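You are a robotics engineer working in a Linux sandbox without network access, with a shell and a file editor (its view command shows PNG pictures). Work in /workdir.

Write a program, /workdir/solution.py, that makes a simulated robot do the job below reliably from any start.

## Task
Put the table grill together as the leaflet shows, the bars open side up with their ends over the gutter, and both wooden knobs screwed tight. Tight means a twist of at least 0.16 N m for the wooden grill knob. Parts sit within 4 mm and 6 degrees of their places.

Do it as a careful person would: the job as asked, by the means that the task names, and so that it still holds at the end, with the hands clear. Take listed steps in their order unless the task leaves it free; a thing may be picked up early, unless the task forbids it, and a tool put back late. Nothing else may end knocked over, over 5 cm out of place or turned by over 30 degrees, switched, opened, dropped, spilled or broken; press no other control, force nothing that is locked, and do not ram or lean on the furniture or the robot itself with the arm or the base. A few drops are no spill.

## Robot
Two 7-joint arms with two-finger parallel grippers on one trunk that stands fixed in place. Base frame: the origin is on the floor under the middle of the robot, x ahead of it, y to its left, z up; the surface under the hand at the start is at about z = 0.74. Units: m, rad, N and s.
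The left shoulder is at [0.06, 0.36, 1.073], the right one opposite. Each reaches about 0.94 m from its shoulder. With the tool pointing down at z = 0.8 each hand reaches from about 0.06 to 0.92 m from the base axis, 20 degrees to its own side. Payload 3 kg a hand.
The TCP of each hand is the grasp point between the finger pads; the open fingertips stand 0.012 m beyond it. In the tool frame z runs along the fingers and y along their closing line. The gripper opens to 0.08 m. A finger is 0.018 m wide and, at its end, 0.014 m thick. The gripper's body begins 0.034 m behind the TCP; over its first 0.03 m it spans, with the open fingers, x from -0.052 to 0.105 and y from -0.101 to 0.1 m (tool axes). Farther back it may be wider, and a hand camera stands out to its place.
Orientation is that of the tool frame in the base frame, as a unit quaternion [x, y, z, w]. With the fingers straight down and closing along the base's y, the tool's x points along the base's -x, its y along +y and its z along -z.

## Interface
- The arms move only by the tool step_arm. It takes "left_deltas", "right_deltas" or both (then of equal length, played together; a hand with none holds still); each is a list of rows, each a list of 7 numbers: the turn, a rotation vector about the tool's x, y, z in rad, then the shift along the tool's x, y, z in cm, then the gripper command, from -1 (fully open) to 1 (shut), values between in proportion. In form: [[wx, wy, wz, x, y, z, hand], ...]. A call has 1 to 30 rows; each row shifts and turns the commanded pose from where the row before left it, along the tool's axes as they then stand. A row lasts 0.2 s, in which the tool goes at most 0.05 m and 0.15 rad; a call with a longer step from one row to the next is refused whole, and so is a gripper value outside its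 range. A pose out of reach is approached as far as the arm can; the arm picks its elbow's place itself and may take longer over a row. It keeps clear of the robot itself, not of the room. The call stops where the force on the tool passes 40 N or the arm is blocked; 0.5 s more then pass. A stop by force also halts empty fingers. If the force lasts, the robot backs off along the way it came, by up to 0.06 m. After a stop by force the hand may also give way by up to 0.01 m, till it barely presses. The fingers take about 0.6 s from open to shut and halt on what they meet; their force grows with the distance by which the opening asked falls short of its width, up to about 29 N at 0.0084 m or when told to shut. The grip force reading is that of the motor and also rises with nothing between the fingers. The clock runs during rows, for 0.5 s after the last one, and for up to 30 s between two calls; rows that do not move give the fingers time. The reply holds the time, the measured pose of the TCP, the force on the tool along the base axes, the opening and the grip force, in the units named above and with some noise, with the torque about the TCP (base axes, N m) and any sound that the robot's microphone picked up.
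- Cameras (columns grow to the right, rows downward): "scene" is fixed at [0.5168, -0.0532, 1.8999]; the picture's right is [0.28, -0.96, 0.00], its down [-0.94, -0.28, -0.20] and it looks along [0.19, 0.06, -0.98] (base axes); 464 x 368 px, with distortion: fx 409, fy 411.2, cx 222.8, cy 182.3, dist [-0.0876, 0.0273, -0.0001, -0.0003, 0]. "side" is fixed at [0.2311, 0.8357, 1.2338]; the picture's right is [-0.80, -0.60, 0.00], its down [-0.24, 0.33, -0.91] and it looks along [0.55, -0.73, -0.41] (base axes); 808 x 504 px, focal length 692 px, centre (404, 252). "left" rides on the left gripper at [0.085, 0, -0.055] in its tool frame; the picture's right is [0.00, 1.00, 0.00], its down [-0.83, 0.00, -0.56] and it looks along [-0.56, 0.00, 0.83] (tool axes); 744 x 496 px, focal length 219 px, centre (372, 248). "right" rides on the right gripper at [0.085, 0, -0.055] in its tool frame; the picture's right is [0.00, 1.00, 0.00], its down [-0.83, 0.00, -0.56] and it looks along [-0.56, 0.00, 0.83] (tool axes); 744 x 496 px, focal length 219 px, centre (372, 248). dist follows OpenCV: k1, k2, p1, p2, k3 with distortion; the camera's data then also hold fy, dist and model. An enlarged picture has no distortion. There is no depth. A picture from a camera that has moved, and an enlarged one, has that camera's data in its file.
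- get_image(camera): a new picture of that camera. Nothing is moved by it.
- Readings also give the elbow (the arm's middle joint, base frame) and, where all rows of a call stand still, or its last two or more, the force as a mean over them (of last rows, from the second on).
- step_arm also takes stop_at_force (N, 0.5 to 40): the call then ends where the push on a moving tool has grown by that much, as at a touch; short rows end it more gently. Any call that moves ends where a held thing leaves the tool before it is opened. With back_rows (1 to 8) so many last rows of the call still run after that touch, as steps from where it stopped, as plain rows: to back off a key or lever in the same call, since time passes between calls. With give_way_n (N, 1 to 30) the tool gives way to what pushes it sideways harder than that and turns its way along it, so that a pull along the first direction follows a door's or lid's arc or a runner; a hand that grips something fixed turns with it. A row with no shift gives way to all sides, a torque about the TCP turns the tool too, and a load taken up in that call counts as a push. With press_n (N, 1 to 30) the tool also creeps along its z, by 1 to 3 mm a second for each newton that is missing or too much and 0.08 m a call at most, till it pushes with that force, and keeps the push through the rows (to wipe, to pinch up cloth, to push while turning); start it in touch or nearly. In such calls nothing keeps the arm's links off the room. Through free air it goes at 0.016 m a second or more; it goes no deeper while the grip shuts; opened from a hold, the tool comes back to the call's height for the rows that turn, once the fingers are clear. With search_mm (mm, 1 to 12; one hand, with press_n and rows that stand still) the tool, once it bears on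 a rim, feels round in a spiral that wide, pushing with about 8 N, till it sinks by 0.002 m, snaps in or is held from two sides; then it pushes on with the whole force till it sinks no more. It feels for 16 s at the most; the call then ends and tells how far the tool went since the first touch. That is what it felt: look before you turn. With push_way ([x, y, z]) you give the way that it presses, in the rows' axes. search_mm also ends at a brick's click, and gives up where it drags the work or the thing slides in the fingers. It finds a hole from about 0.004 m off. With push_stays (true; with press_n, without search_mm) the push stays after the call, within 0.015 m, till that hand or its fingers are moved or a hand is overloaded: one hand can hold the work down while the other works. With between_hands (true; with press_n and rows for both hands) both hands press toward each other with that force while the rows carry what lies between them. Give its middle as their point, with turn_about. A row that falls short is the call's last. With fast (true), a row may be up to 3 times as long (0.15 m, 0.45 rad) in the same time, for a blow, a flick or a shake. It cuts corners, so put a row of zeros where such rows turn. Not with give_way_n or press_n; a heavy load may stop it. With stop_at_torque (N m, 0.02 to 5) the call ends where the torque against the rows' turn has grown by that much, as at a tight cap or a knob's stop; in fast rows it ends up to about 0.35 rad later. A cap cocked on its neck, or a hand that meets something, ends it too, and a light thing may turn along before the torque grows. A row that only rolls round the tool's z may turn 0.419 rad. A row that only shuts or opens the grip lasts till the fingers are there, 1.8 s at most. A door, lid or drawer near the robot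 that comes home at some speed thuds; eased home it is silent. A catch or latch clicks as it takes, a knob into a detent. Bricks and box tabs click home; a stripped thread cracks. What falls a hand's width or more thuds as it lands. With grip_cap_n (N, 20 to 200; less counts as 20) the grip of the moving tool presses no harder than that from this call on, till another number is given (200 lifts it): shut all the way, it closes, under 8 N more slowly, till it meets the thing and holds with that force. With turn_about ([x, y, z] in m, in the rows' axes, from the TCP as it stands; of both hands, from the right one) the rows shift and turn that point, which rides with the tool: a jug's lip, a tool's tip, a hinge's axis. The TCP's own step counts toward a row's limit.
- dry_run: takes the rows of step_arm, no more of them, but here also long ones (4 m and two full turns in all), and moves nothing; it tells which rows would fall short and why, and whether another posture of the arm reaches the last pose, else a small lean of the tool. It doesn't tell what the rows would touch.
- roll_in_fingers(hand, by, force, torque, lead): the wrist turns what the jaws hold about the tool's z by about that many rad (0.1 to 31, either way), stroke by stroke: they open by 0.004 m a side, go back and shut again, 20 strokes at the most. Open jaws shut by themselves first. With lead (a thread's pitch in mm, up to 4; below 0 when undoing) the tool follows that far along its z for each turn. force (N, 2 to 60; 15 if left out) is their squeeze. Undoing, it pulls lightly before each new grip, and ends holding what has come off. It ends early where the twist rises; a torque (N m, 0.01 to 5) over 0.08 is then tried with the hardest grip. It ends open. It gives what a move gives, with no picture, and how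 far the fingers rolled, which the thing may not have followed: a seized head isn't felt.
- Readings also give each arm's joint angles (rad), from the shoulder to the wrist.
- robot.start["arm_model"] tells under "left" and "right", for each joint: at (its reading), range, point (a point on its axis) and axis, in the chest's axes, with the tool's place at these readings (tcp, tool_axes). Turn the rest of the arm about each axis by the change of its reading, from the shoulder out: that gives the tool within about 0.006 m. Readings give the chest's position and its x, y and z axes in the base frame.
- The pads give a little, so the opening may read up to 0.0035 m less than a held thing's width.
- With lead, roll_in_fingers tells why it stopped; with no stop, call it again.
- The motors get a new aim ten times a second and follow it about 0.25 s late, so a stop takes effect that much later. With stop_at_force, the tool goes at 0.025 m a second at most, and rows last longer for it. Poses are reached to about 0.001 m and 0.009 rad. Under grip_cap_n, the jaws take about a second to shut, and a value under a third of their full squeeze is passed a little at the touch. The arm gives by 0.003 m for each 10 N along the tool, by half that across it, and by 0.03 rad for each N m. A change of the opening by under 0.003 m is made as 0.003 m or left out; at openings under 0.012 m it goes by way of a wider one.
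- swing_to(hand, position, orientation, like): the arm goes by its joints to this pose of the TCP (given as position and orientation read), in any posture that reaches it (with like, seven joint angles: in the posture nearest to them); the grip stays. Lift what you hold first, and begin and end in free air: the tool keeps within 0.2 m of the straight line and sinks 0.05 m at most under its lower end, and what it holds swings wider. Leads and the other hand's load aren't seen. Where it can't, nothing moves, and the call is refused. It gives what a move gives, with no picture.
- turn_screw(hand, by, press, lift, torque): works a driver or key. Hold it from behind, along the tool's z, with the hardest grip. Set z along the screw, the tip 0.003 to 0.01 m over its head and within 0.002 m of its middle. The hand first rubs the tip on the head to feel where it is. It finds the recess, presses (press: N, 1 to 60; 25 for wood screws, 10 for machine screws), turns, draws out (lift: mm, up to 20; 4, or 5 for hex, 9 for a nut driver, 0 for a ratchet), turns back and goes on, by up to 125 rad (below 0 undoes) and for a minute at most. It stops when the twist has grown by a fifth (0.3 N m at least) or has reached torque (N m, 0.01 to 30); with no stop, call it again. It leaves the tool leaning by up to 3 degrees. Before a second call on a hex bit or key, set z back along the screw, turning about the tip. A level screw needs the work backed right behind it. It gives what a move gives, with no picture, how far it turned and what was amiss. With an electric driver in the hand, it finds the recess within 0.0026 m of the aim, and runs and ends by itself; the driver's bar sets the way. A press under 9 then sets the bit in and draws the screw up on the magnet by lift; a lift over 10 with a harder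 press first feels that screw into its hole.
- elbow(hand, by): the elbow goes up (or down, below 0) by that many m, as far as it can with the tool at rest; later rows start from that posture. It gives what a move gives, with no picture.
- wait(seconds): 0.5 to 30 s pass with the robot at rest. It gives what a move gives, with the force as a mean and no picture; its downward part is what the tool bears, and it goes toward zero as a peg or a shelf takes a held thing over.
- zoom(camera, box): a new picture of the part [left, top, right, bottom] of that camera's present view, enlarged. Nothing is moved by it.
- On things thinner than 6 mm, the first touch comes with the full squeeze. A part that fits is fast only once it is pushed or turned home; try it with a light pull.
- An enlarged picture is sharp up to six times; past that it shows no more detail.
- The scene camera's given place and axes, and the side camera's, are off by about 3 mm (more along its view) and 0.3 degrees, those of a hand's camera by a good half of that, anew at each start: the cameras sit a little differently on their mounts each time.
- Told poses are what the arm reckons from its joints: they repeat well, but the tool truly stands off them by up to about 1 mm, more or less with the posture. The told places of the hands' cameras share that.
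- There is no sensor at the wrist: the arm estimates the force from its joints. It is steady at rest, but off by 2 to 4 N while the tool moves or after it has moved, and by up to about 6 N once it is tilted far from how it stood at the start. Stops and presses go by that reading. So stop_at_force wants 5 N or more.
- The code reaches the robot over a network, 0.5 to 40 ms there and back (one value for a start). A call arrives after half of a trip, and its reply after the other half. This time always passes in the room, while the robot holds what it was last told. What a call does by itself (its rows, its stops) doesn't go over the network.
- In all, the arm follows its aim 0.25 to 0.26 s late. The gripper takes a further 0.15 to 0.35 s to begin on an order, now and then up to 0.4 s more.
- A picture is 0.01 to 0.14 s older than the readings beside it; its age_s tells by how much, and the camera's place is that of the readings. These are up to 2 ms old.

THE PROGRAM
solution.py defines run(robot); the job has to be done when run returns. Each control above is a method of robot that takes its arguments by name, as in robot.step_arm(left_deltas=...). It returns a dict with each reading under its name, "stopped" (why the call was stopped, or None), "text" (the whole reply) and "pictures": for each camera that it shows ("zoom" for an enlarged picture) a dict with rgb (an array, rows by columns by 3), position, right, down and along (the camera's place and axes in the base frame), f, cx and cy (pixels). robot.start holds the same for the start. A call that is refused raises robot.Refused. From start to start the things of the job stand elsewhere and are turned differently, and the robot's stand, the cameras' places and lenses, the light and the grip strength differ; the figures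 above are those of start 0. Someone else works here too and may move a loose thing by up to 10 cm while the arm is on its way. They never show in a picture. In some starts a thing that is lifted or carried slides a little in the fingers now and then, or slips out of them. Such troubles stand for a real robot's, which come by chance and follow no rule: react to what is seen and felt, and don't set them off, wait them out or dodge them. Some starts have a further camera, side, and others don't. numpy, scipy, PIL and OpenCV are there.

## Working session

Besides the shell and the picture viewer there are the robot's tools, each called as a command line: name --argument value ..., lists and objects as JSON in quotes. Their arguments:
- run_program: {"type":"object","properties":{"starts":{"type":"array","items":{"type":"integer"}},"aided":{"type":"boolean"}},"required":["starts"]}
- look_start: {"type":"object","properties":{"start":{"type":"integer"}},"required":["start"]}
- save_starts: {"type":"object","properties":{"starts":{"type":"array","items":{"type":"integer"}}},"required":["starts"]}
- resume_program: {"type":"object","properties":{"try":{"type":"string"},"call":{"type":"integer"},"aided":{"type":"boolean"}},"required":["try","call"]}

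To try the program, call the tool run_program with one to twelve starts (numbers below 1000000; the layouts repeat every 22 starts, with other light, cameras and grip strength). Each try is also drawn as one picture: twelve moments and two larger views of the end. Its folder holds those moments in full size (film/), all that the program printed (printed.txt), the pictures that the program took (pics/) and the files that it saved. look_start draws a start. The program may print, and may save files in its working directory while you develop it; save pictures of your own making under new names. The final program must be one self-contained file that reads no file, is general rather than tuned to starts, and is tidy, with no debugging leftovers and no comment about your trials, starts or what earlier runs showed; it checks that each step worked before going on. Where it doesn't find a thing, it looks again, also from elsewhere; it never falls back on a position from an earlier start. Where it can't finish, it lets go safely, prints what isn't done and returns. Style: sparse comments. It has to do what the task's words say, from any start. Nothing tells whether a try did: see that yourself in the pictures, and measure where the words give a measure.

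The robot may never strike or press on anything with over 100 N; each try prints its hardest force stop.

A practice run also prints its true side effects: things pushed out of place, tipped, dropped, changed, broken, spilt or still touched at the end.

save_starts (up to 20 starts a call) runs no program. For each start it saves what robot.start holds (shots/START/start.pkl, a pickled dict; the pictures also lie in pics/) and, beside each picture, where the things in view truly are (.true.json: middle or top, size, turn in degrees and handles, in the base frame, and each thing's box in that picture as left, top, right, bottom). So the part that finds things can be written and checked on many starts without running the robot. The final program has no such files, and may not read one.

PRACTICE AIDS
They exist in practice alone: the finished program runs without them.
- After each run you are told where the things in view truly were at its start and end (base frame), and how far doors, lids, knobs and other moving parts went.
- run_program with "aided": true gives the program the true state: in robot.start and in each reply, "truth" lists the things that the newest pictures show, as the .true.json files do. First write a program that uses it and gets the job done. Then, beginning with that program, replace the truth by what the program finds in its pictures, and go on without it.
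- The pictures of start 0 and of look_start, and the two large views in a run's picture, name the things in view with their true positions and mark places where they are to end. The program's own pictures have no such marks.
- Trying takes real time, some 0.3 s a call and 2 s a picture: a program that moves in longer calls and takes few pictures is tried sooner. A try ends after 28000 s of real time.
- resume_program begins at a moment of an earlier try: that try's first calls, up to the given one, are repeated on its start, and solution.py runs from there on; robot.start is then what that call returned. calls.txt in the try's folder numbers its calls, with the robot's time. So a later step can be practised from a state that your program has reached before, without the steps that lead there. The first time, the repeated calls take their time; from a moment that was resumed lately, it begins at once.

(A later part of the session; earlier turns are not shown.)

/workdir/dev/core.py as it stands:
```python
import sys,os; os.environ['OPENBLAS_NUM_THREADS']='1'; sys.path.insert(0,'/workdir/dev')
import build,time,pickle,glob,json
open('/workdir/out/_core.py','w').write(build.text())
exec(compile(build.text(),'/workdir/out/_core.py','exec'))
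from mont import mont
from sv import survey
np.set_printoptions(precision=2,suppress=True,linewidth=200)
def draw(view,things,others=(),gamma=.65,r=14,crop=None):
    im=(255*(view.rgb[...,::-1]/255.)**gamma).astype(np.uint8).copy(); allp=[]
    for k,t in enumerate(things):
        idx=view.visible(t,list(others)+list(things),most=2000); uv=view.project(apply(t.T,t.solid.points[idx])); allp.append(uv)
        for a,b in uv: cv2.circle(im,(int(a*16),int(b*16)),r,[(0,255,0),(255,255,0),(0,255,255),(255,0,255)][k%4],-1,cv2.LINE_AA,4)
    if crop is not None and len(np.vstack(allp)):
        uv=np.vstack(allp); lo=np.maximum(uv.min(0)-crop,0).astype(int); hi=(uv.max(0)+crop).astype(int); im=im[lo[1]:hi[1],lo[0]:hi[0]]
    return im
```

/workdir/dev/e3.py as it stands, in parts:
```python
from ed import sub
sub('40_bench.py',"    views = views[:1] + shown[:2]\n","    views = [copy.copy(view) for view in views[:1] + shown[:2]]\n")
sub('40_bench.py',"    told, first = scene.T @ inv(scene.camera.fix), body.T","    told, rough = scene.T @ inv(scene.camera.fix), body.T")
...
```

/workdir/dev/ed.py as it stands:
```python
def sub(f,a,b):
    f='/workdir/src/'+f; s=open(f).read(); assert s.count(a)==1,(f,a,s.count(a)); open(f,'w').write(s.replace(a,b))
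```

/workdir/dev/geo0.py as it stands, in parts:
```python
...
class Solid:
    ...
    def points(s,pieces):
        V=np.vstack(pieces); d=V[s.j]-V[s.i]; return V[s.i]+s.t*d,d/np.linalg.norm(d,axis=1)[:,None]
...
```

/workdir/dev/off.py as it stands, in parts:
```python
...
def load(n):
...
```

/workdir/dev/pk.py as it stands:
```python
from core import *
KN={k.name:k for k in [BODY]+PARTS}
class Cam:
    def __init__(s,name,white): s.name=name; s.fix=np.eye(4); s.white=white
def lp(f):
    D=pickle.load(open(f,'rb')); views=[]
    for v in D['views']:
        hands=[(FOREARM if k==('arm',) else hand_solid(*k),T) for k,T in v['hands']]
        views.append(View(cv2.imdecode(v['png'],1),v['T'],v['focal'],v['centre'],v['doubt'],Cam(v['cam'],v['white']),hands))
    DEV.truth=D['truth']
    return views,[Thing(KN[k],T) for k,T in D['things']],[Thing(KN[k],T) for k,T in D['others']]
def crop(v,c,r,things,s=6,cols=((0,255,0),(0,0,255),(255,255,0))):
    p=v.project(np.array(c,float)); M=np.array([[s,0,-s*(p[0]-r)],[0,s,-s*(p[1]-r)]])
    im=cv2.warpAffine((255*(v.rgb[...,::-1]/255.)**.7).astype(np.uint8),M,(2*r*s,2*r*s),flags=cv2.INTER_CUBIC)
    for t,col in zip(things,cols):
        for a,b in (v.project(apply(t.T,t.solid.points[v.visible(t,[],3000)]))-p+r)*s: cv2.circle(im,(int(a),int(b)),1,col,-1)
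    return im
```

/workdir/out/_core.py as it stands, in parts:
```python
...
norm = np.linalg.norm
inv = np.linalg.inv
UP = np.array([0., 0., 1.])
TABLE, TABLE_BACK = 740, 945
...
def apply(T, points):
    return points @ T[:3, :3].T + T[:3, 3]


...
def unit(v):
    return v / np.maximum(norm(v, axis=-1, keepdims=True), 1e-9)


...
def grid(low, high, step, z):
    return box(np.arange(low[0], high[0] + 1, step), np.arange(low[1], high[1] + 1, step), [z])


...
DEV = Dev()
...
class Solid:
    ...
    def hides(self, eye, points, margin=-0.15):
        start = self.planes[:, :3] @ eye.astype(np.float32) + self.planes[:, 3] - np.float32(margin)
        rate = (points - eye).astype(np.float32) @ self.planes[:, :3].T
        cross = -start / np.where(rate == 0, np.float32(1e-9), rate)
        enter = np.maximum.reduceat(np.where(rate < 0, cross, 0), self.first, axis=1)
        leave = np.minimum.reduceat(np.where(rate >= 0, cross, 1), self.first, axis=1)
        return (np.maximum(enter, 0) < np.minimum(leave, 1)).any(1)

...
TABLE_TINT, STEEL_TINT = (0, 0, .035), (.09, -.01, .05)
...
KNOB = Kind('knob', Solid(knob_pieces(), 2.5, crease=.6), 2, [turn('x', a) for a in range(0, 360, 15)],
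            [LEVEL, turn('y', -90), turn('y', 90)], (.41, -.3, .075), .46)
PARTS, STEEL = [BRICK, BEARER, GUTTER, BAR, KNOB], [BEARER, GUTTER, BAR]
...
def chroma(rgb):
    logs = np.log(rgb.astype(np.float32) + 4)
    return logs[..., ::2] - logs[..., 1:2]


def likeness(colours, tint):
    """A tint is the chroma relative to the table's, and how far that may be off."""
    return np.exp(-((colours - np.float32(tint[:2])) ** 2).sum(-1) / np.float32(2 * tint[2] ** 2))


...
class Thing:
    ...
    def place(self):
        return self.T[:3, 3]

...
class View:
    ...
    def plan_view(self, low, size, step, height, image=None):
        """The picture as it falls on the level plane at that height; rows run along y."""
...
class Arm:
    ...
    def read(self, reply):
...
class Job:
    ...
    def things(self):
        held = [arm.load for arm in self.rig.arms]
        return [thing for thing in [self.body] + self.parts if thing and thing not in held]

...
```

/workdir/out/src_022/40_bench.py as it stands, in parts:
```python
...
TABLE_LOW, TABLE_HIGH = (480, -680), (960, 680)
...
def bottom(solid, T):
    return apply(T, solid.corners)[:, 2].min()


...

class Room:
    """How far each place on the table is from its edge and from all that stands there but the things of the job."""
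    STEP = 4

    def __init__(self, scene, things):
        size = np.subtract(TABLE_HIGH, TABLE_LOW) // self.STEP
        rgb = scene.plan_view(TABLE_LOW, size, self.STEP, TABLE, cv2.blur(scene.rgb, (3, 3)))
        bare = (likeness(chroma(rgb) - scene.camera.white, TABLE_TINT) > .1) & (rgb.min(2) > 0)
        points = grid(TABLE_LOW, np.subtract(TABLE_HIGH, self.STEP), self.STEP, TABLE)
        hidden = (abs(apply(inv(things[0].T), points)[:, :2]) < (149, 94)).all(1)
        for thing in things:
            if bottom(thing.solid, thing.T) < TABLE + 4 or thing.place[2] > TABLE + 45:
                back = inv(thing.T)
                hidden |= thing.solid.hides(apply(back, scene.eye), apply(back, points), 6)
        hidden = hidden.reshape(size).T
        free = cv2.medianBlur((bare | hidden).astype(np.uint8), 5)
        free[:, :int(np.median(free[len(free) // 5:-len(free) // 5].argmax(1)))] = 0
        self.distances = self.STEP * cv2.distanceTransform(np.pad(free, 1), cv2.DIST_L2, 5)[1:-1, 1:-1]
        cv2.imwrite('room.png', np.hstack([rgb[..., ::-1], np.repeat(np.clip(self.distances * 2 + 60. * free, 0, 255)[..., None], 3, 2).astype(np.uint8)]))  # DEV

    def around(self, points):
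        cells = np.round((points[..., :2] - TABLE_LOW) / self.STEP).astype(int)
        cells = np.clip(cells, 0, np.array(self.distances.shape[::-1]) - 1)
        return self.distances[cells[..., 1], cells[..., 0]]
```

View /workdir/dev/m.jpg

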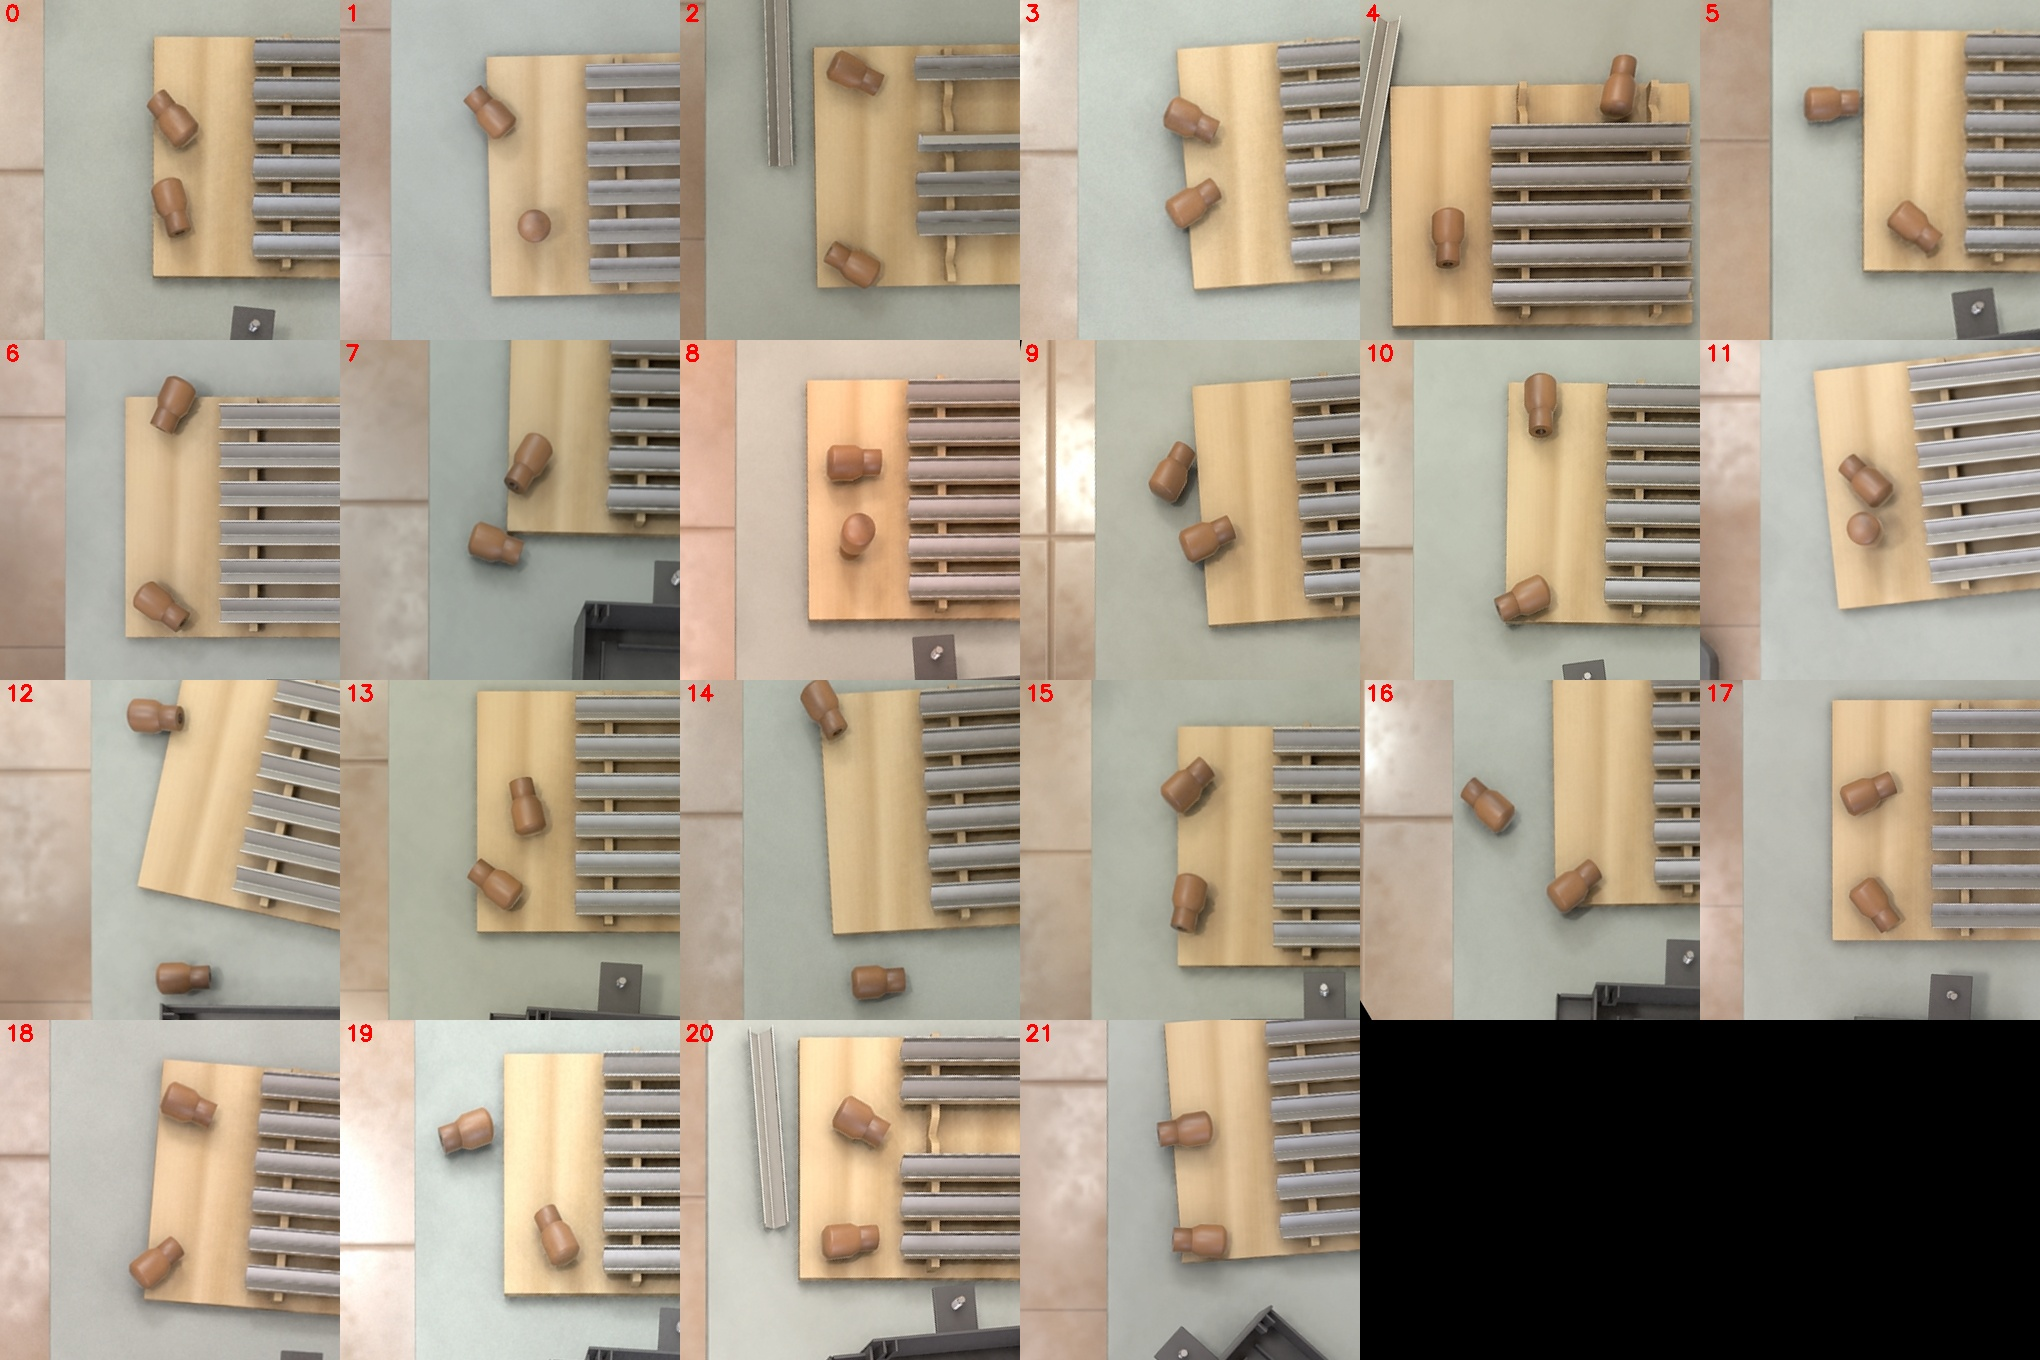

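```bash
cd /workdir/dev; cat > t_roll.py <<'E'
import pickle,glob,numpy as np
np.set_printoptions(precision=0,suppress=True)
for d in sorted(glob.glob('../runs/01[5-9]_*')+glob.glob('../runs/02[0-2]_*'),key=lambda d:int(d.split('start')[-1])%22):
    fs=sorted(glob.glob(d+'/d*.pkl'))
    if not fs or int(fs[0].split('/d')[-1][:3])>40: continue
    K={}; out=[]; first=None; nb=0
    for f in fs:
        D=pickle.load(open(f,'rb'))
        kind=D['things'][0][0]
        if f.endswith('pick.pkl'):
            if kind=='knob': break
            nb+=kind=='bar'
        for t in D['truth'] or []:
            if 'knob' in t['name']:
                c=np.array(t['centre'])*1000
                if not K or (len(K)<2 and all(np.linalg.norm(c-k)>20 for k in K.values())): K[len(K)]=c; continue
                j=min(K,key=lambda j:np.linalg.norm(K[j]-c))
                if np.linalg.norm(K[j]-c)>1.5: out.append('%s#%d %s%s'%(kind,nb,K[j][:2],c-K[j])); K[j]=c
    print(int(d.split('start')[-1])%22,d[8:],*out,sep=' | ')
E
python3 t_roll.py
```

```text
0 | 015_start0 | bar#1 [637. 431.][9. 7. 0.] | bar#1 [637. 344.][9. 3. 0.]
0 | 016_start0 | bar#1 [637. 431.][8. 6. 0.] | bar#1 [637. 344.][-10.  -3.   0.]
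1 | 017_start1 | bar#1 [660. 456.][6. 5. 0.]
1 | 022_start23 | bar#1 [660. 456.][8. 7. 0.]
2 | 017_start2 | bar#1 [652. 520.][4. 8. 0.] | bar#1 [648. 333.][5. 8. 0.]
2 | 018_start24 | bar#0 [652. 520.][4. 8. 0.] | bar#0 [648. 333.][5. 8. 0.] | brick#0 [656. 528.][-4. -8.  0.] | brick#0 [653. 341.][-5. -8.  0.] | bar#1 [652. 520.][4. 8. 0.] | bar#1 [648. 333.][5. 8. 0.]
2 | 020_start24
3 | 018_start25
3 | 017_start3 | body#1 [623. 320.][1. 4. 0.] | body#1 [625. 240.][-70.  19. -11.]
3 | 022_start25 | bar#1 [623. 320.][1. 4. 0.] | bar#1 [625. 240.][-104.    9.  -11.]
4 | 018_start26 | bar#1 [659. 196.][-10.   0.   0.]
5 | 017_start5 | bar#1 [647. 203.][6. 7. 0.]
5 | 022_start27 | bar#1 [647. 203.][5. 6. 0.]
6 | 016_start6 | bar#1 [624. 546.][-4.  2.  0.] | bar#1 [614. 347.][5. 8. 0.]
7 | 018_start7 | bar#1 [657. 339.][-9.  5.  0.]
7 | 017_start7
8 | 018_start30 | bar#1 [624. 313.][ 0. 11.  0.]
9 | 017_start9 | bar#1 [590. 358.][-45.  26.   0.] | bar#1 [545. 384.][ 35. -50.   0.] | bar#1 [580. 334.][-35.  50.   0.] | bar#1 [545. 384.][ 35. -50.   0.] | bar#1 [580. 334.][-35.  50.   0.] | bar#1 [545. 384.][ 35. -50.   0.] | bar#2 [580. 334.][-35.  50.   0.] | bar#2 [545. 384.][ 35. -50.   0.] | bar#2 [580. 334.][-35.  50.   0.] | bar#2 [545. 384.][ 35. -50.   0.] | bar#2 [580. 334.][-35.  50.   0.] | bar#2 [545. 384.][ 35. -50.   0.] | bar#2 [580. 334.][-35.  50.   0.] | bar#2 [545. 384.][ 35. -50.   0.] | bar#3 [580. 334.][-35.  50.   0.] | bar#3 [545. 384.][ 35. -50.   0.] | bar#3 [580. 334.][-35.  50.   0.] | bar#3 [545. 384.][ 35. -50.   0.] | bar#3 [580. 334.][-35.  50.   0.] | bar#3 [545. 384.][ 35. -50.   0.] | bar#3 [580. 334.][-35.  50.   0.] | bar#3 [545. 384.][ 35. -50.   0.] | bar#4 [580. 334.][-35.  50.   0.] | bar#4 [545. 384.][ 35. -50.   0.] | bar#4 [580. 334.][-35.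  50.   0.] | bar#4 [545. 384.][ 35. -50.   0.] | bar#4 [580. 334.][-35.  50.   0.] | bar#4 [545. 384.][ 35. -50.   0.] | bar#4 [580. 334.][-35.  50.   0.] | bar#4 [545. 384.][ 35. -50.   0.] | bar#5 [580. 334.][-35.  50.   0.] | bar#5 [545. 384.][ 35. -50.   0.] | bar#5 [580. 334.][-35.  50.   0.] | bar#5 [545. 384.][ 35. -50.   0.] | bar#5 [580. 334.][-35.  50.   0.] | bar#5 [545. 384.][ 35. -50.   0.] | bar#5 [580. 334.][-35.  50.   0.] | bar#5 [545. 384.][ 35. -50.   0.] | bar#6 [580. 334.][-35.  50.   0.] | bar#6 [545. 384.][ 35. -50.   0.] | bar#6 [580. 334.][-35.  50.   0.] | bar#6 [545. 384.][ 35. -50.   0.] | bar#6 [580. 334.][-35.  50.   0.] | bar#6 [545. 384.][ 35. -50.   0.] | bar#6 [580. 334.][-35.  50.   0.] | bar#6 [545. 384.][ 35. -50.   0.] | knob#6 [580. 334.][-35.  50.   0.] | knob#6 [545. 384.][ 35. -50.   0.] | body#6 [580. 334.][-35.  50.   0.] | body#6 [545. 384.][ 35. -50.   0.]
9 | 022_start31 | bar#1 [590. 358.][-24.  14.   0.] | bar#1 [566. 372.][ 19. -41.   0.] | bar#1 [585. 331.][-19.  41.   0.] | bar#1 [566. 372.][ 19. -41.   0.] | bar#1 [585. 331.][-19.  41.   0.] | bar#1 [566. 372.][ 19. -41.   0.] | bar#2 [585. 331.][-19.  41.   0.] | bar#2 [566. 372.][ 19. -41.   0.] | bar#2 [585. 331.][-19.  41.   0.] | bar#2 [566. 372.][ 19. -41.   0.] | bar#2 [585. 331.][-19.  41.   0.] | bar#2 [566. 372.][ 19. -41.   0.] | bar#2 [585. 331.][-19.  41.   0.] | bar#2 [566. 372.][ 19. -41.   0.] | bar#3 [585. 331.][-19.  41.   0.] | bar#3 [566. 372.][ 19. -41.   0.] | bar#3 [585. 331.][-19.  41.   0.] | bar#3 [566. 372.][ 19. -41.   0.] | bar#3 [585. 331.][-19.  41.   0.] | bar#3 [566. 372.][ 19. -41.   0.] | bar#3 [585. 331.][-19.  41.   0.] | bar#3 [566. 372.][ 19. -41.   0.] | bar#4 [585. 331.][-19.  41.   0.] | bar#4 [566. 372.][ 19. -41.   0.] | bar#4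 [585. 331.][-19.  41.   0.] | bar#4 [566. 372.][ 19. -41.   0.] | bar#4 [585. 331.][-19.  41.   0.] | bar#4 [566. 372.][ 19. -41.   0.] | bar#4 [585. 331.][-19.  41.   0.] | bar#4 [566. 372.][ 19. -41.   0.] | bar#5 [585. 331.][-19.  41.   0.] | bar#5 [566. 372.][ 19. -41.   0.] | bar#5 [585. 331.][-19.  41.   0.] | bar#5 [566. 372.][ 19. -41.   0.] | bar#5 [585. 331.][-19.  41.   0.] | bar#5 [566. 372.][ 19. -41.   0.] | bar#5 [585. 331.][-19.  41.   0.] | bar#5 [566. 372.][ 19. -41.   0.] | bar#6 [585. 331.][-19.  41.   0.] | bar#6 [566. 372.][ 19. -41.   0.] | bar#6 [585. 331.][-19.  41.   0.] | bar#6 [566. 372.][ 19. -41.   0.] | bar#6 [585. 331.][-19.  41.   0.] | bar#6 [566. 372.][ 19. -41.   0.] | bar#6 [585. 331.][-19.  41.   0.] | bar#6 [566. 372.][ 19. -41.   0.] | knob#6 [585. 331.][-19.  41.   0.] | knob#6 [566. 372.][ 19. -41.   0.] | body#6 [585. 331.][-19.  41.   0.] | body#6 [566. 372.][ 19. -41.   0.]
10 | 018_start32 | bar#1 [687. 438.][-11.   0.   0.]
11 | 022_start33
12 | 017_start12
12 | 018_start12
12 | 021_start12
12 | 022_start34
13 | 016_start13 | bar#1 [699. 285.][-10.  -3.   0.] | bar#1 [669. 209.][5. 7. 0.]
13 | 015_start13 | body#1 [699. 285.][9. 1. 0.] | body#1 [669. 209.][5. 7. 0.]
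14 | 018_start14 | bar#1 [641. 475.][7. 5. 0.]
14 | 017_start14
15 | 016_start15 | bar#1 [613. 439.][ 10. -11.   0.] | bar#1 [613. 322.][-9.  2.  0.]
16 | 017_start16 | bar#1 [631. 137.][-3.  4. -1.]
16 | 022_start38 | bar#1 [631. 137.][-3.  4. -1.] | bar#3 [628. 141.][-1. -1.  1.] | body#6 [546. 222.][  0. -12.  -1.]
17 | 017_start17 | bar#1 [685. 361.][-4.  8.  0.] | bar#1 [691. 250.][8. 6. 0.]
17 | 022_start39 | bar#1 [685. 361.][-4.  9.  0.] | bar#1 [691. 250.][8. 6. 0.]
18 | 015_start18 | bar#1 [696. 418.][3. 7. 0.] | bar#1 [665. 264.][ 1. -3.  0.]
18 | 022_start40
19 | 017_start19 | body#0 [650. 364.][ -18. -120.   61.] | body#0 [632. 244.][  -1. -346.    0.] | body#0 [562. 473.][  70. -229.   72.] | brick#0 [632. 244.][-70. 229. -72.] | brick#0 [562. 473.][  88. -109.   11.] | body#0 [650. 364.][ -18. -120.   61.] | brick#0 [632. 244.][-70. 229. -72.] | brick#0 [562. 473.][  88. -109.   11.] | body#0 [650. 364.][ -18. -120.   61.] | brick#0 [632. 244.][-70. 229. -72.] | brick#0 [562. 473.][  88. -109.   11.] | brick#0 [650. 364.][-88. 109. -11.] | brick#0 [562. 473.][  88. -109.   11.] | body#0 [650. 364.][-88. 109. -11.] | body#0 [562. 473.][  88. -109.   11.] | brick#0 [650. 364.][-88. 109. -11.] | brick#0 [562. 473.][  88. -109.   11.] | brick#0 [650. 364.][-88. 109. -11.] | brick#0 [562. 473.][  88. -109.   11.] | brick#0 [650. 364.][-88. 109. -11.] | brick#0 [562. 473.][  88. -109.   11.] | brick#0 [650. 364.][-88. 109. -11.] | brick#0 [562. 473.][  88. -109.   11.] | bearer#0 [650. 364.][-88. 109. -11.] | bearer#0 [562. 473.][  88. -109.   11.] | bearer#0 [650. 364.][-88. 109. -11.] | bearer#0 [562. 473.][  88. -109.   11.] | bearer#0 [650. 364.][-88. 109. -11.] | bearer#0 [562. 473.][  88. -109.   11.] | bearer#0 [650. 364.][-88. 109. -11.] | bearer#0 [562.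 473.][  88. -109.   11.] | bearer#0 [650. 364.][-88. 109. -11.] | bearer#0 [562. 473.][  88. -109.   11.] | bearer#0 [650. 364.][-88. 109. -11.] | bearer#0 [562. 473.][  88. -109.   11.] | bearer#0 [650. 364.][-88. 109. -11.] | bearer#0 [562. 473.][  88. -109.   11.] | bearer#0 [650. 364.][-88. 109. -11.] | bearer#0 [562. 473.][  88. -109.   11.] | gutter#0 [650. 364.][-88. 109. -11.] | gutter#0 [562. 473.][  88. -109.   11.] | gutter#0 [650. 364.][-88. 109. -11.] | gutter#0 [562. 473.][  88. -109.   11.] | gutter#0 [650. 364.][-88. 109. -11.] | gutter#0 [562. 473.][  88. -109.   11.] | gutter#0 [650. 364.][-88. 109. -11.] | gutter#0 [562. 473.][  88. -109.   11.] | bar#1 [650. 364.][-88. 109. -11.] | bar#1 [562. 473.][  88. -109.   11.] | bar#1 [650. 364.][-88. 109. -11.] | bar#1 [562. 473.][  80. -113.   11.] | bar#1 [642. 360.][-80. 113. -11.] | bar#1 [562. 473.][  80. -113.   11.] | bar#1 [642. 360.][-80. 113. -11.] | bar#1 [562. 473.][  80. -113.   11.] | bar#2 [642. 360.][-80. 113. -11.] | bar#2 [562. 473.][  80. -113.   11.] | bar#2 [642. 360.][-80. 113. -11.] | bar#2 [562. 473.][  80. -113.   11.] | bar#2 [642. 360.][-80. 113. -11.] | bar#2 [562. 473.][  80. -113.   11.] | bar#2 [642. 360.][-80. 113. -11.] | bar#2 [562. 473.][  80. -113.   11.] | bar#3 [642. 360.][-80. 113. -11.] | bar#3 [562. 473.][  80. -113.   11.] | bar#3 [642. 360.][-80. 113. -11.] | bar#3 [562. 473.][  80. -113.   11.] | bar#3 [642. 360.][-80. 113. -11.] | bar#3 [562. 473.][  80. -113.   11.] | bar#3 [642. 360.][-80. 113. -11.] | bar#3 [562. 473.][  80. -113.   11.] | bar#4 [642. 360.][-80. 113. -11.] | bar#4 [562. 473.][  80. -113.   11.] | bar#4 [642. 360.][-80. 113. -11.] | bar#4 [562. 473.][  80. -113.   11.] | bar#4 [642. 360.][-80. 113. -11.] | bar#4 [562. 473.][  80. -113.   11.] |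 bar#4 [642. 360.][-80. 113. -11.] | bar#4 [562. 473.][  80. -113.   11.] | bar#5 [642. 360.][-80. 113. -11.] | bar#5 [562. 473.][  80. -113.   11.] | bar#5 [642. 360.][-80. 113. -11.] | bar#5 [562. 473.][  80. -113.   11.] | bar#5 [642. 360.][-80. 113. -11.] | bar#5 [562. 473.][  80. -113.   11.] | bar#5 [642. 360.][-80. 113. -11.] | bar#5 [562. 473.][  80. -113.   11.] | bar#6 [642. 360.][-80. 113. -11.] | bar#6 [562. 473.][  80. -113.   11.] | bar#6 [642. 360.][-80. 113. -11.] | bar#6 [562. 473.][  80. -113.   11.] | bar#6 [642. 360.][-80. 113. -11.] | bar#6 [562. 473.][  80. -113.   11.] | bar#6 [642. 360.][-80. 113. -11.] | bar#6 [562. 473.][  80. -113.   11.]
19 | 022_start41 | bar#1 [650. 365.][10.  4.  0.]
20 | 017_start20
20 | 022_start42 | bar#1 [657. 311.][5. 9. 0.] | bar#1 [645. 196.][-1.  9.  0.]
21 | 015_start21 | bar#1 [635. 288.][-1.  9.  0.] | bar#1 [650. 180.][ 0. 11.  0.]
21 | 022_start43 | bar#1 [635. 288.][-1.  9.  0.] | bar#1 [650. 180.][0. 9. 0.]
```

```bash
cd /workdir/dev; cat > /tmp/e.py <<'E'
from ed import sub
sub('40_bench.py','''class Room:
    """How far each place on the table is from its edge and from all that stands there but the things of the job."""
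    STEP = 4
''','''class Room:
    """Maps of the table: where it is free of all but the things of the job, and where it shows bare."""
    STEP = 4
''')
sub('40_bench.py','''        hidden = (abs(apply(inv(things[0].T), points)[:, :2]) < (149, 94)).all(1)
        for thing in things:
            if bottom(thing.solid, thing.T) < TABLE + 4 or thing.place[2] > TABLE + 45:
                back = inv(thing.T)
                hidden |= thing.solid.hides(apply(back, scene.eye), apply(back, points), 6)
        hidden = hidden.reshape(size).T
        free = cv2.medianBlur((bare | hidden).astype(np.uint8), 5)
        free[:, :int(np.median(free[len(free) // 5:-len(free) // 5].argmax(1)))] = 0
        self.distances = self.STEP * cv2.distanceTransform(np.pad(free, 1), cv2.DIST_L2, 5)[1:-1, 1:-1]
''','''        free = bare | (abs(apply(inv(things[0].T), points)[:, :2]) < (149, 94)).all(1).reshape(size).T
        for thing in things:
            back = inv(thing.T)
            hidden = thing.solid.hides(apply(back, scene.eye), apply(back, points), 6).reshape(size).T
            if not TABLE + 4 < bottom(thing.solid, thing.T) < TABLE + 45:
                free |= hidden
            elif thing.kind in STEEL:
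                bare &= ~hidden
        free, bare = (cv2.medianBlur(mask.astype(np.uint8), 5) for mask in (free, bare))
        free[:, :int(np.median(free[len(free) // 5:-len(free) // 5].argmax(1)))] = 0
        self.distances, self.brinks = (self.STEP * cv2.distanceTransform(np.pad(mask, 1), cv2.DIST_L2, 5)[1:-1, 1:-1]
                                       for mask in (free, 1 - bare))
''')
E
sed -n 158,182p ../src/40_bench.py
```

```text
    """How far each place on the table is from its edge and from all that stands there but the things of the job."""
    STEP = 4

    def __init__(self, scene, things):
        size = np.subtract(TABLE_HIGH, TABLE_LOW) // self.STEP
        rgb = scene.plan_view(TABLE_LOW, size, self.STEP, TABLE, cv2.blur(scene.rgb, (3, 3)))
        bare = (likeness(chroma(rgb) - scene.camera.white, TABLE_TINT) > .1) & (rgb.min(2) > 0)
        points = grid(TABLE_LOW, np.subtract(TABLE_HIGH, self.STEP), self.STEP, TABLE)
        hidden = (abs(apply(inv(things[0].T), points)[:, :2]) < (149, 94)).all(1)
        for thing in things:
            if bottom(thing.solid, thing.T) < TABLE + 4 or thing.place[2] > TABLE + 45:
                back = inv(thing.T)
                hidden |= thing.solid.hides(apply(back, scene.eye), apply(back, points), 6)
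        hidden = hidden.reshape(size).T
        free = cv2.medianBlur((bare | hidden).astype(np.uint8), 5)
        free[:, :int(np.median(free[len(free) // 5:-len(free) // 5].argmax(1)))] = 0
        self.distances = self.STEP * cv2.distanceTransform(np.pad(free, 1), cv2.DIST_L2, 5)[1:-1, 1:-1]
        cv2.imwrite('room.png', np.hstack([rgb[..., ::-1], np.repeat(np.clip(self.distances * 2 + 60. * free, 0, 255)[..., None], 3, 2).astype(np.uint8)]))  # DEV

    def around(self, points):
        cells = np.round((points[..., :2] - TABLE_LOW) / self.STEP).astype(int)
        cells = np.clip(cells, 0, np.array(self.distances.shape[::-1]) - 1)
        return self.distances[cells[..., 1], cells[..., 0]]
```

```bash
cd /workdir/dev; cat > /tmp/e.py <<'E'
import sys; sys.path.insert(0,'/workdir/dev')
from ed import sub
sub('40_bench.py','''    """How far each place on the table is from its edge and from all that stands there but the things of the job."""
''','''    """Maps of the table: how far it is free of all but the things of the job, and how far it is covered."""
''')
sub('40_bench.py','''        hidden = (abs(apply(inv(things[0].T), points)[:, :2]) < (149, 94)).all(1)
        for thing in things:
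            if bottom(thing.solid, thing.T) < TABLE + 4 or thing.place[2] > TABLE + 45:
                back = inv(thing.T)
                hidden |= thing.solid.hides(apply(back, scene.eye), apply(back, points), 6)
        hidden = hidden.reshape(size).T
        free = cv2.medianBlur((bare | hidden).astype(np.uint8), 5)
        free[:, :int(np.median(free[len(free) // 5:-len(free) // 5].argmax(1)))] = 0
        self.distances = self.STEP * cv2.distanceTransform(np.pad(free, 1), cv2.DIST_L2, 5)[1:-1, 1:-1]
        cv2.imwrite('room.png', np.hstack([rgb[..., ::-1], np.repeat(np.clip(self.distances * 2 + 60. * free, 0, 255)[..., None], 3, 2).astype(np.uint8)]))  # DEV

    def around(self, points):
        cells = np.round((points[..., :2] - TABLE_LOW) / self.STEP).astype(int)
        cells = np.clip(cells, 0, np.array(self.distances.shape[::-1]) - 1)
        return self.distances[cells[..., 1], cells[..., 0]]
''','''        free = bare | (abs(apply(inv(things[0].T), points)[:, :2]) < (149, 94)).all(1).reshape(size).T
        for thing in things:
            back = inv(thing.T)
            hidden = thing.solid.hides(apply(back, scene.eye), apply(back, points), 6).reshape(size).T
            if bottom(thing.solid, thing.T) < TABLE + 4 or thing.place[2] > TABLE + 45:
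                free |= hidden
            elif thing.kind in STEEL:
                bare &= ~hidden
        free, bare = (cv2.medianBlur(mask.astype(np.uint8), 5) for mask in (free, bare))
        free[:, :int(np.median(free[len(free) // 5:-len(free) // 5].argmax(1)))] = 0
        self.free, self.covered = (self.STEP * cv2.distanceTransform(np.pad(mask, 1), cv2.DIST_L2, 5)[1:-1, 1:-1]
                                   for mask in (free, 1 - bare))
        cv2.imwrite('room.png', np.hstack([rgb[..., ::-1]] + [np.repeat(np.clip(m * 2 + 60. * (m > 0), 0, 255)[..., None], 3, 2).astype(np.uint8) for m in (self.free, self.covered)]))  # DEV

    def cells(self, points):
        cells = np.round((points[..., :2] - TABLE_LOW) / self.STEP).astype(int)
        cells = np.clip(cells, 0, np.array(self.free.shape[::-1]) - 1)
        return cells[..., 1], cells[..., 0]

    def around(self, points):
        return self.free[self.cells(points)]

    def brink(self, T):
        """How near a knob that lies on a board in that pose comes to the edge, if it rolls a little either way."""
        way = np.outer((-22, 0, 22), unit(np.cross(UP, T[:3, 0])))
        return self.covered[self.cells(apply(T, np.array([5, 0, 0])) + way)].min()
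''')
E
python3 /tmp/e.py; cat > t_knob2.py <<'E'
from pk import *
L=json.load(open('first.json')); ims=[]
for n in sorted(L,key=int):
    V,T,O=lp(L[n][0]); sc=V[0]
    room=Room(sc,T)
    K=[t for t in T if t.kind is KNOB]
    print(n,[(k.place.round(),room.brink(k.T).round(1)) for k in K if abs(k.T[2,0])<.5 and bottom(k.solid,k.T)>TABLE+4])
    im=cv2.imread('room.png'); ims.append(im[170:,240:][::-1])
while len(ims)%8: ims.append(ims[0]*0)
cv2.imwrite('m.jpg',cv2.resize(np.vstack([np.hstack(ims[i:i+8]) for i in range(0,len(ims),8)]),None,fx=2,fy=2))
E
python3 t_knob2.py
```

```text
0 [(array([638., 431., 768.]), np.float32(8.0)), (array([637., 344., 768.]), np.float32(0.0))]
1 [(array([660., 456., 767.]), np.float32(0.0))]
2 [(array([653., 341., 768.]), np.float32(8.0)), (array([655., 528., 768.]), np.float32(12.0))]
3 [(array([625., 240., 770.]), np.float32(4.0)), (array([623., 320., 769.]), np.float32(0.0))]
4 [(array([659., 196., 767.]), np.float32(32.0)), (array([830., 345., 766.]), np.float32(20.0))]
5 [(array([648., 202., 767.]), np.float32(28.0))]
6 [(array([615., 347., 767.]), np.float32(16.0)), (array([626., 546., 768.]), np.float32(8.8))]
7 [(array([657., 339., 767.]), np.float32(4.0))]
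8 [(array([624., 313., 767.]), np.float32(40.0))]
9 [(array([625., 288., 767.]), np.float32(11.2))]
10 [(array([669., 247., 767.]), np.float32(0.0)), (array([687., 438., 768.]), np.float32(12.0))]
11 [(array([623., 235., 766.]), np.float32(36.0))]
12 []
13 [(array([699., 285., 767.]), np.float32(34.4)), (array([668., 209., 767.]), np.float32(12.0))]
14 [(array([640., 476., 768.]), np.float32(0.0))]
15 [(array([614., 439., 767.]), np.float32(11.2)), (array([614., 322., 767.]), np.float32(0.0))]
16 [(array([631., 138., 768.]), np.float32(0.0))]
17 [(array([684., 362., 767.]), np.float32(28.0)), (array([690., 251., 767.]), np.float32(24.0))]
18 [(array([696., 418., 768.]), np.float32(20.0)), (array([665., 265., 768.]), np.float32(0.0))]
19 [(array([650., 365., 767.]), np.float32(36.0))]
20 [(array([646., 196., 768.]), np.float32(8.0)), (array([657., 312., 767.]), np.float32(40.0))]
21 [(array([650., 180., 767.]), np.float32(0.0)), (array([636., 288., 767.]), np.float32(16.8))]
```

View /workdir/dev/m.jpg

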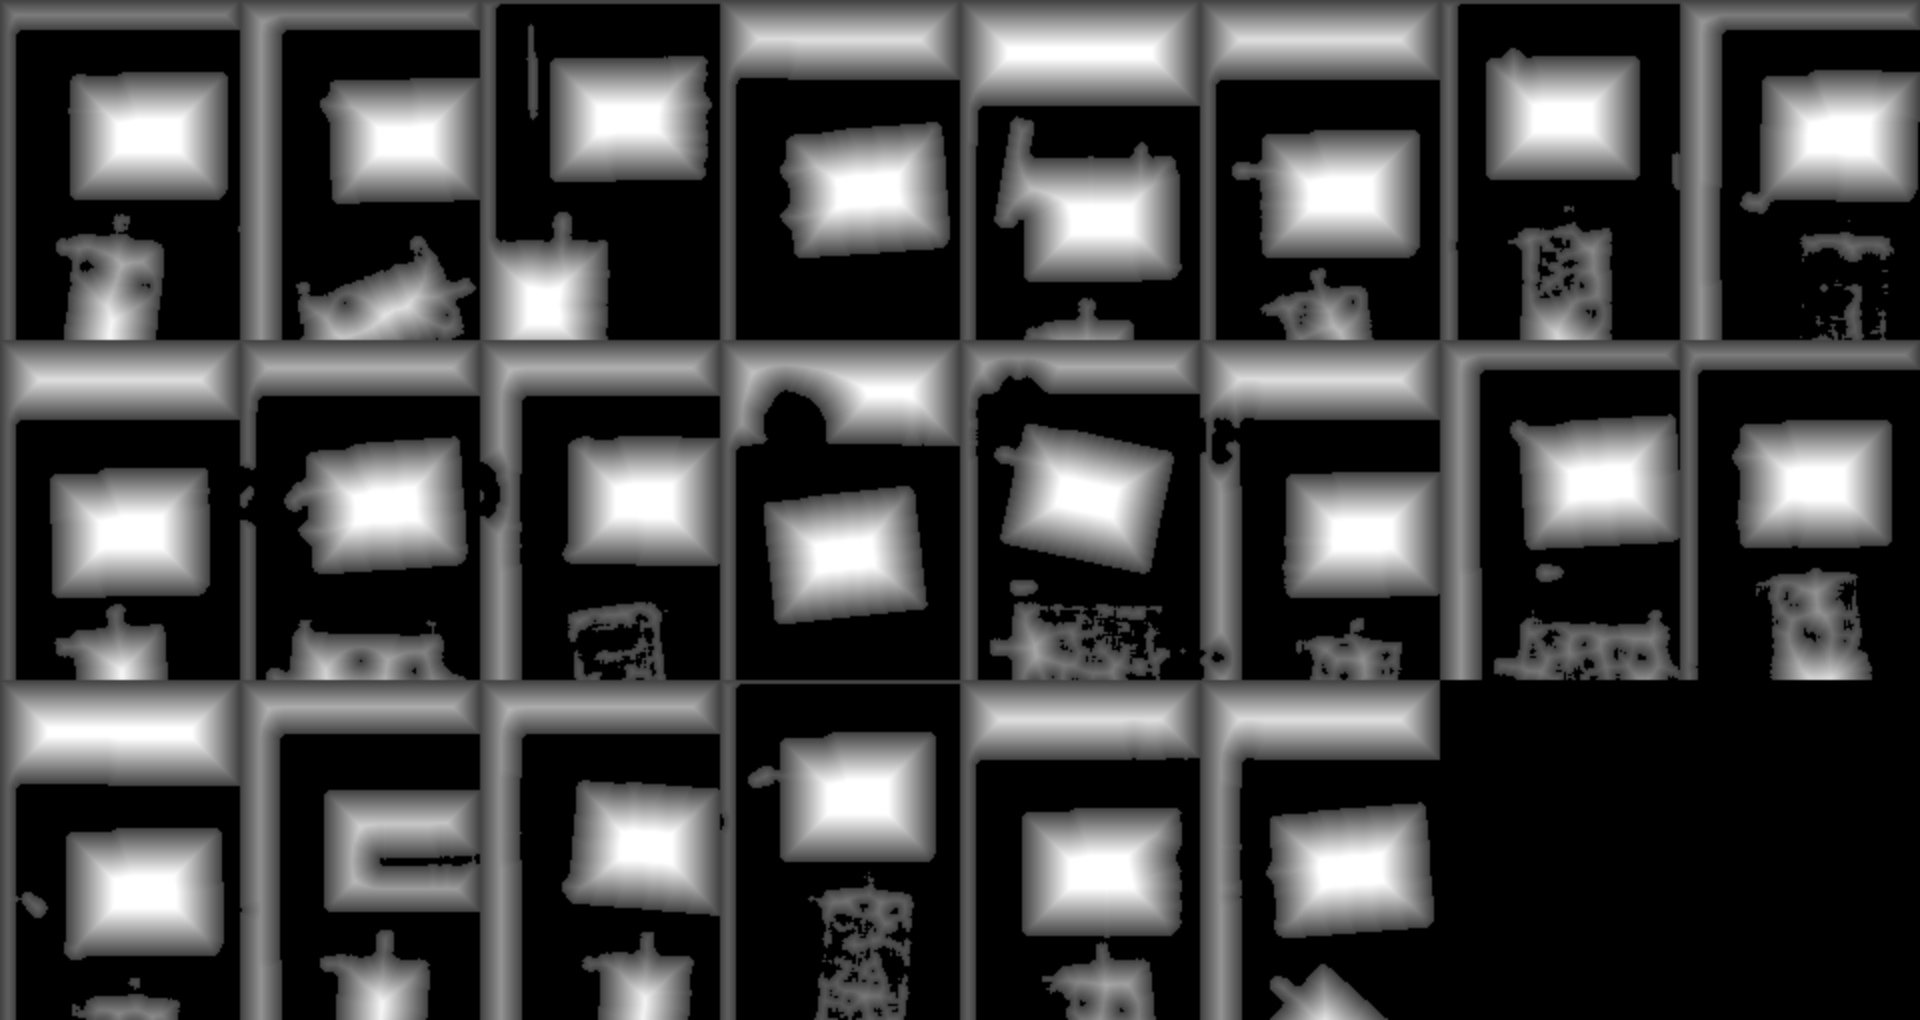

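```bash
cd /workdir/dev; cat > /tmp/e.py <<'E'
import sys; sys.path.insert(0,'/workdir/dev')
s=open('/workdir/src/40_bench.py').read()
i=s.index('class Room:')
s=s[:i]+'''class Room:
    """How far each place on the table is from its edge and from all that stands there but the things of the job."""
    STEP = 4

    def __init__(self, scene, things):
        size = np.subtract(TABLE_HIGH, TABLE_LOW) // self.STEP
        rgb = scene.plan_view(TABLE_LOW, size, self.STEP, TABLE, cv2.blur(scene.rgb, (3, 3)))
        bare = (likeness(chroma(rgb) - scene.camera.white, TABLE_TINT) > .1) & (rgb.min(2) > 0)
        points = grid(TABLE_LOW, np.subtract(TABLE_HIGH, self.STEP), self.STEP, TABLE)
        free = bare | (abs(apply(inv(things[0].T), points)[:, :2]) < (149, 94)).all(1).reshape(size).T
        knobs = np.zeros_like(free)
        for thing in things:
            back = inv(thing.T)
            hidden = thing.solid.hides(apply(back, scene.eye), apply(back, points), 6).reshape(size).T
            free |= hidden & (bottom(thing.solid, thing.T) < TABLE + 4 or thing.place[2] > TABLE + 45)
            knobs |= hidden & (thing.kind is KNOB)
        _, patches, sizes, _ = cv2.connectedComponentsWithStats(cv2.medianBlur(np.uint8(~free & ~knobs), 5))
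        self.patches = [points[patches.T.ravel() == k, :2] for k in range(1, len(sizes)) if sizes[k, cv2.CC_STAT_AREA] > 400]
        free = cv2.medianBlur(free.astype(np.uint8), 5)
        free[:, :int(np.median(free[len(free) // 5:-len(free) // 5].argmax(1)))] = 0
        self.distances = self.STEP * cv2.distanceTransform(np.pad(free, 1), cv2.DIST_L2, 5)[1:-1, 1:-1]
        cv2.imwrite('room.png', np.hstack([rgb[..., ::-1], np.repeat(np.clip(self.distances * 2 + 60. * free, 0, 255)[..., None], 3, 2).astype(np.uint8)]))  # DEV

    def around(self, points):
        cells = np.round((points[..., :2] - TABLE_LOW) / self.STEP).astype(int)
        cells = np.clip(cells, 0, np.array(self.distances.shape[::-1]) - 1)
        return self.distances[cells[..., 1], cells[..., 0]]

    def brink(self, T):
        """How far a knob that lies in that pose stays from the edge of its board, if it rolls a little either way."""
        if abs(T[2, 0]) > .5 or not TABLE + 22 < T[2, 3] < TABLE + 35 or not self.patches:
            return np.inf
        middle = apply(T, np.array([5, 0, 0]))[:2]
        sides = ConvexHull(min(self.patches, key=lambda patch: norm(patch - middle, axis=1).min())).equations
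        ends = middle + np.outer((-16, 16), unit(np.cross(UP, T[:3, 0]))[:2])
        return -(ends @ sides[:, :2].T + sides[:, 2]).max()
'''
open('/workdir/src/40_bench.py','w').write(s)
E
python3 /tmp/e.py; sed -i 's/room.brink(k.T).round(1)/round(float(room.brink(k.T)),1)/; /im=cv2/d; /ims)/d' t_knob2.py; python3 t_knob2.py
```

```text
0 [(array([638., 431., 768.]), 8.3), (array([637., 344., 768.]), 0.4)]
1 [(array([660., 456., 767.]), -8.1)]
2 [(array([653., 341., 768.]), -15.8), (array([655., 528., 768.]), 3.4)]
3 [(array([625., 240., 770.]), -8.1), (array([623., 320., 769.]), -4.7)]
4 [(array([659., 196., 767.]), 37.8), (array([830., 345., 766.]), 21.1)]
5 [(array([648., 202., 767.]), 29.4)]
6 [(array([615., 347., 767.]), -12.5), (array([626., 546., 768.]), 3.1)]
7 [(array([657., 339., 767.]), 5.6)]
8 [(array([624., 313., 767.]), 38.5)]
9 [(array([625., 288., 767.]), -4.2)]
10 [(array([669., 247., 767.]), -8.1), (array([687., 438., 768.]), 14.6)]
11 [(array([623., 235., 766.]), 38.1)]
12 []
13 [(array([699., 285., 767.]), 36.2), (array([668., 209., 767.]), 15.0)]
14 [(array([640., 476., 768.]), -26.6)]
15 [(array([614., 439., 767.]), -1.0), (array([614., 322., 767.]), -1.1)]
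16 [(array([631., 138., 768.]), -17.6)]
17 [(array([684., 362., 767.]), 25.1), (array([690., 251., 767.]), 26.6)]
18 [(array([696., 418., 768.]), 17.1), (array([665., 265., 768.]), -11.0)]
19 [(array([650., 365., 767.]), 37.3)]
20 [(array([646., 196., 768.]), 11.7), (array([657., 312., 767.]), 41.0)]
21 [(array([650., 180., 767.]), -23.8), (array([636., 288., 767.]), 14.8)]
```

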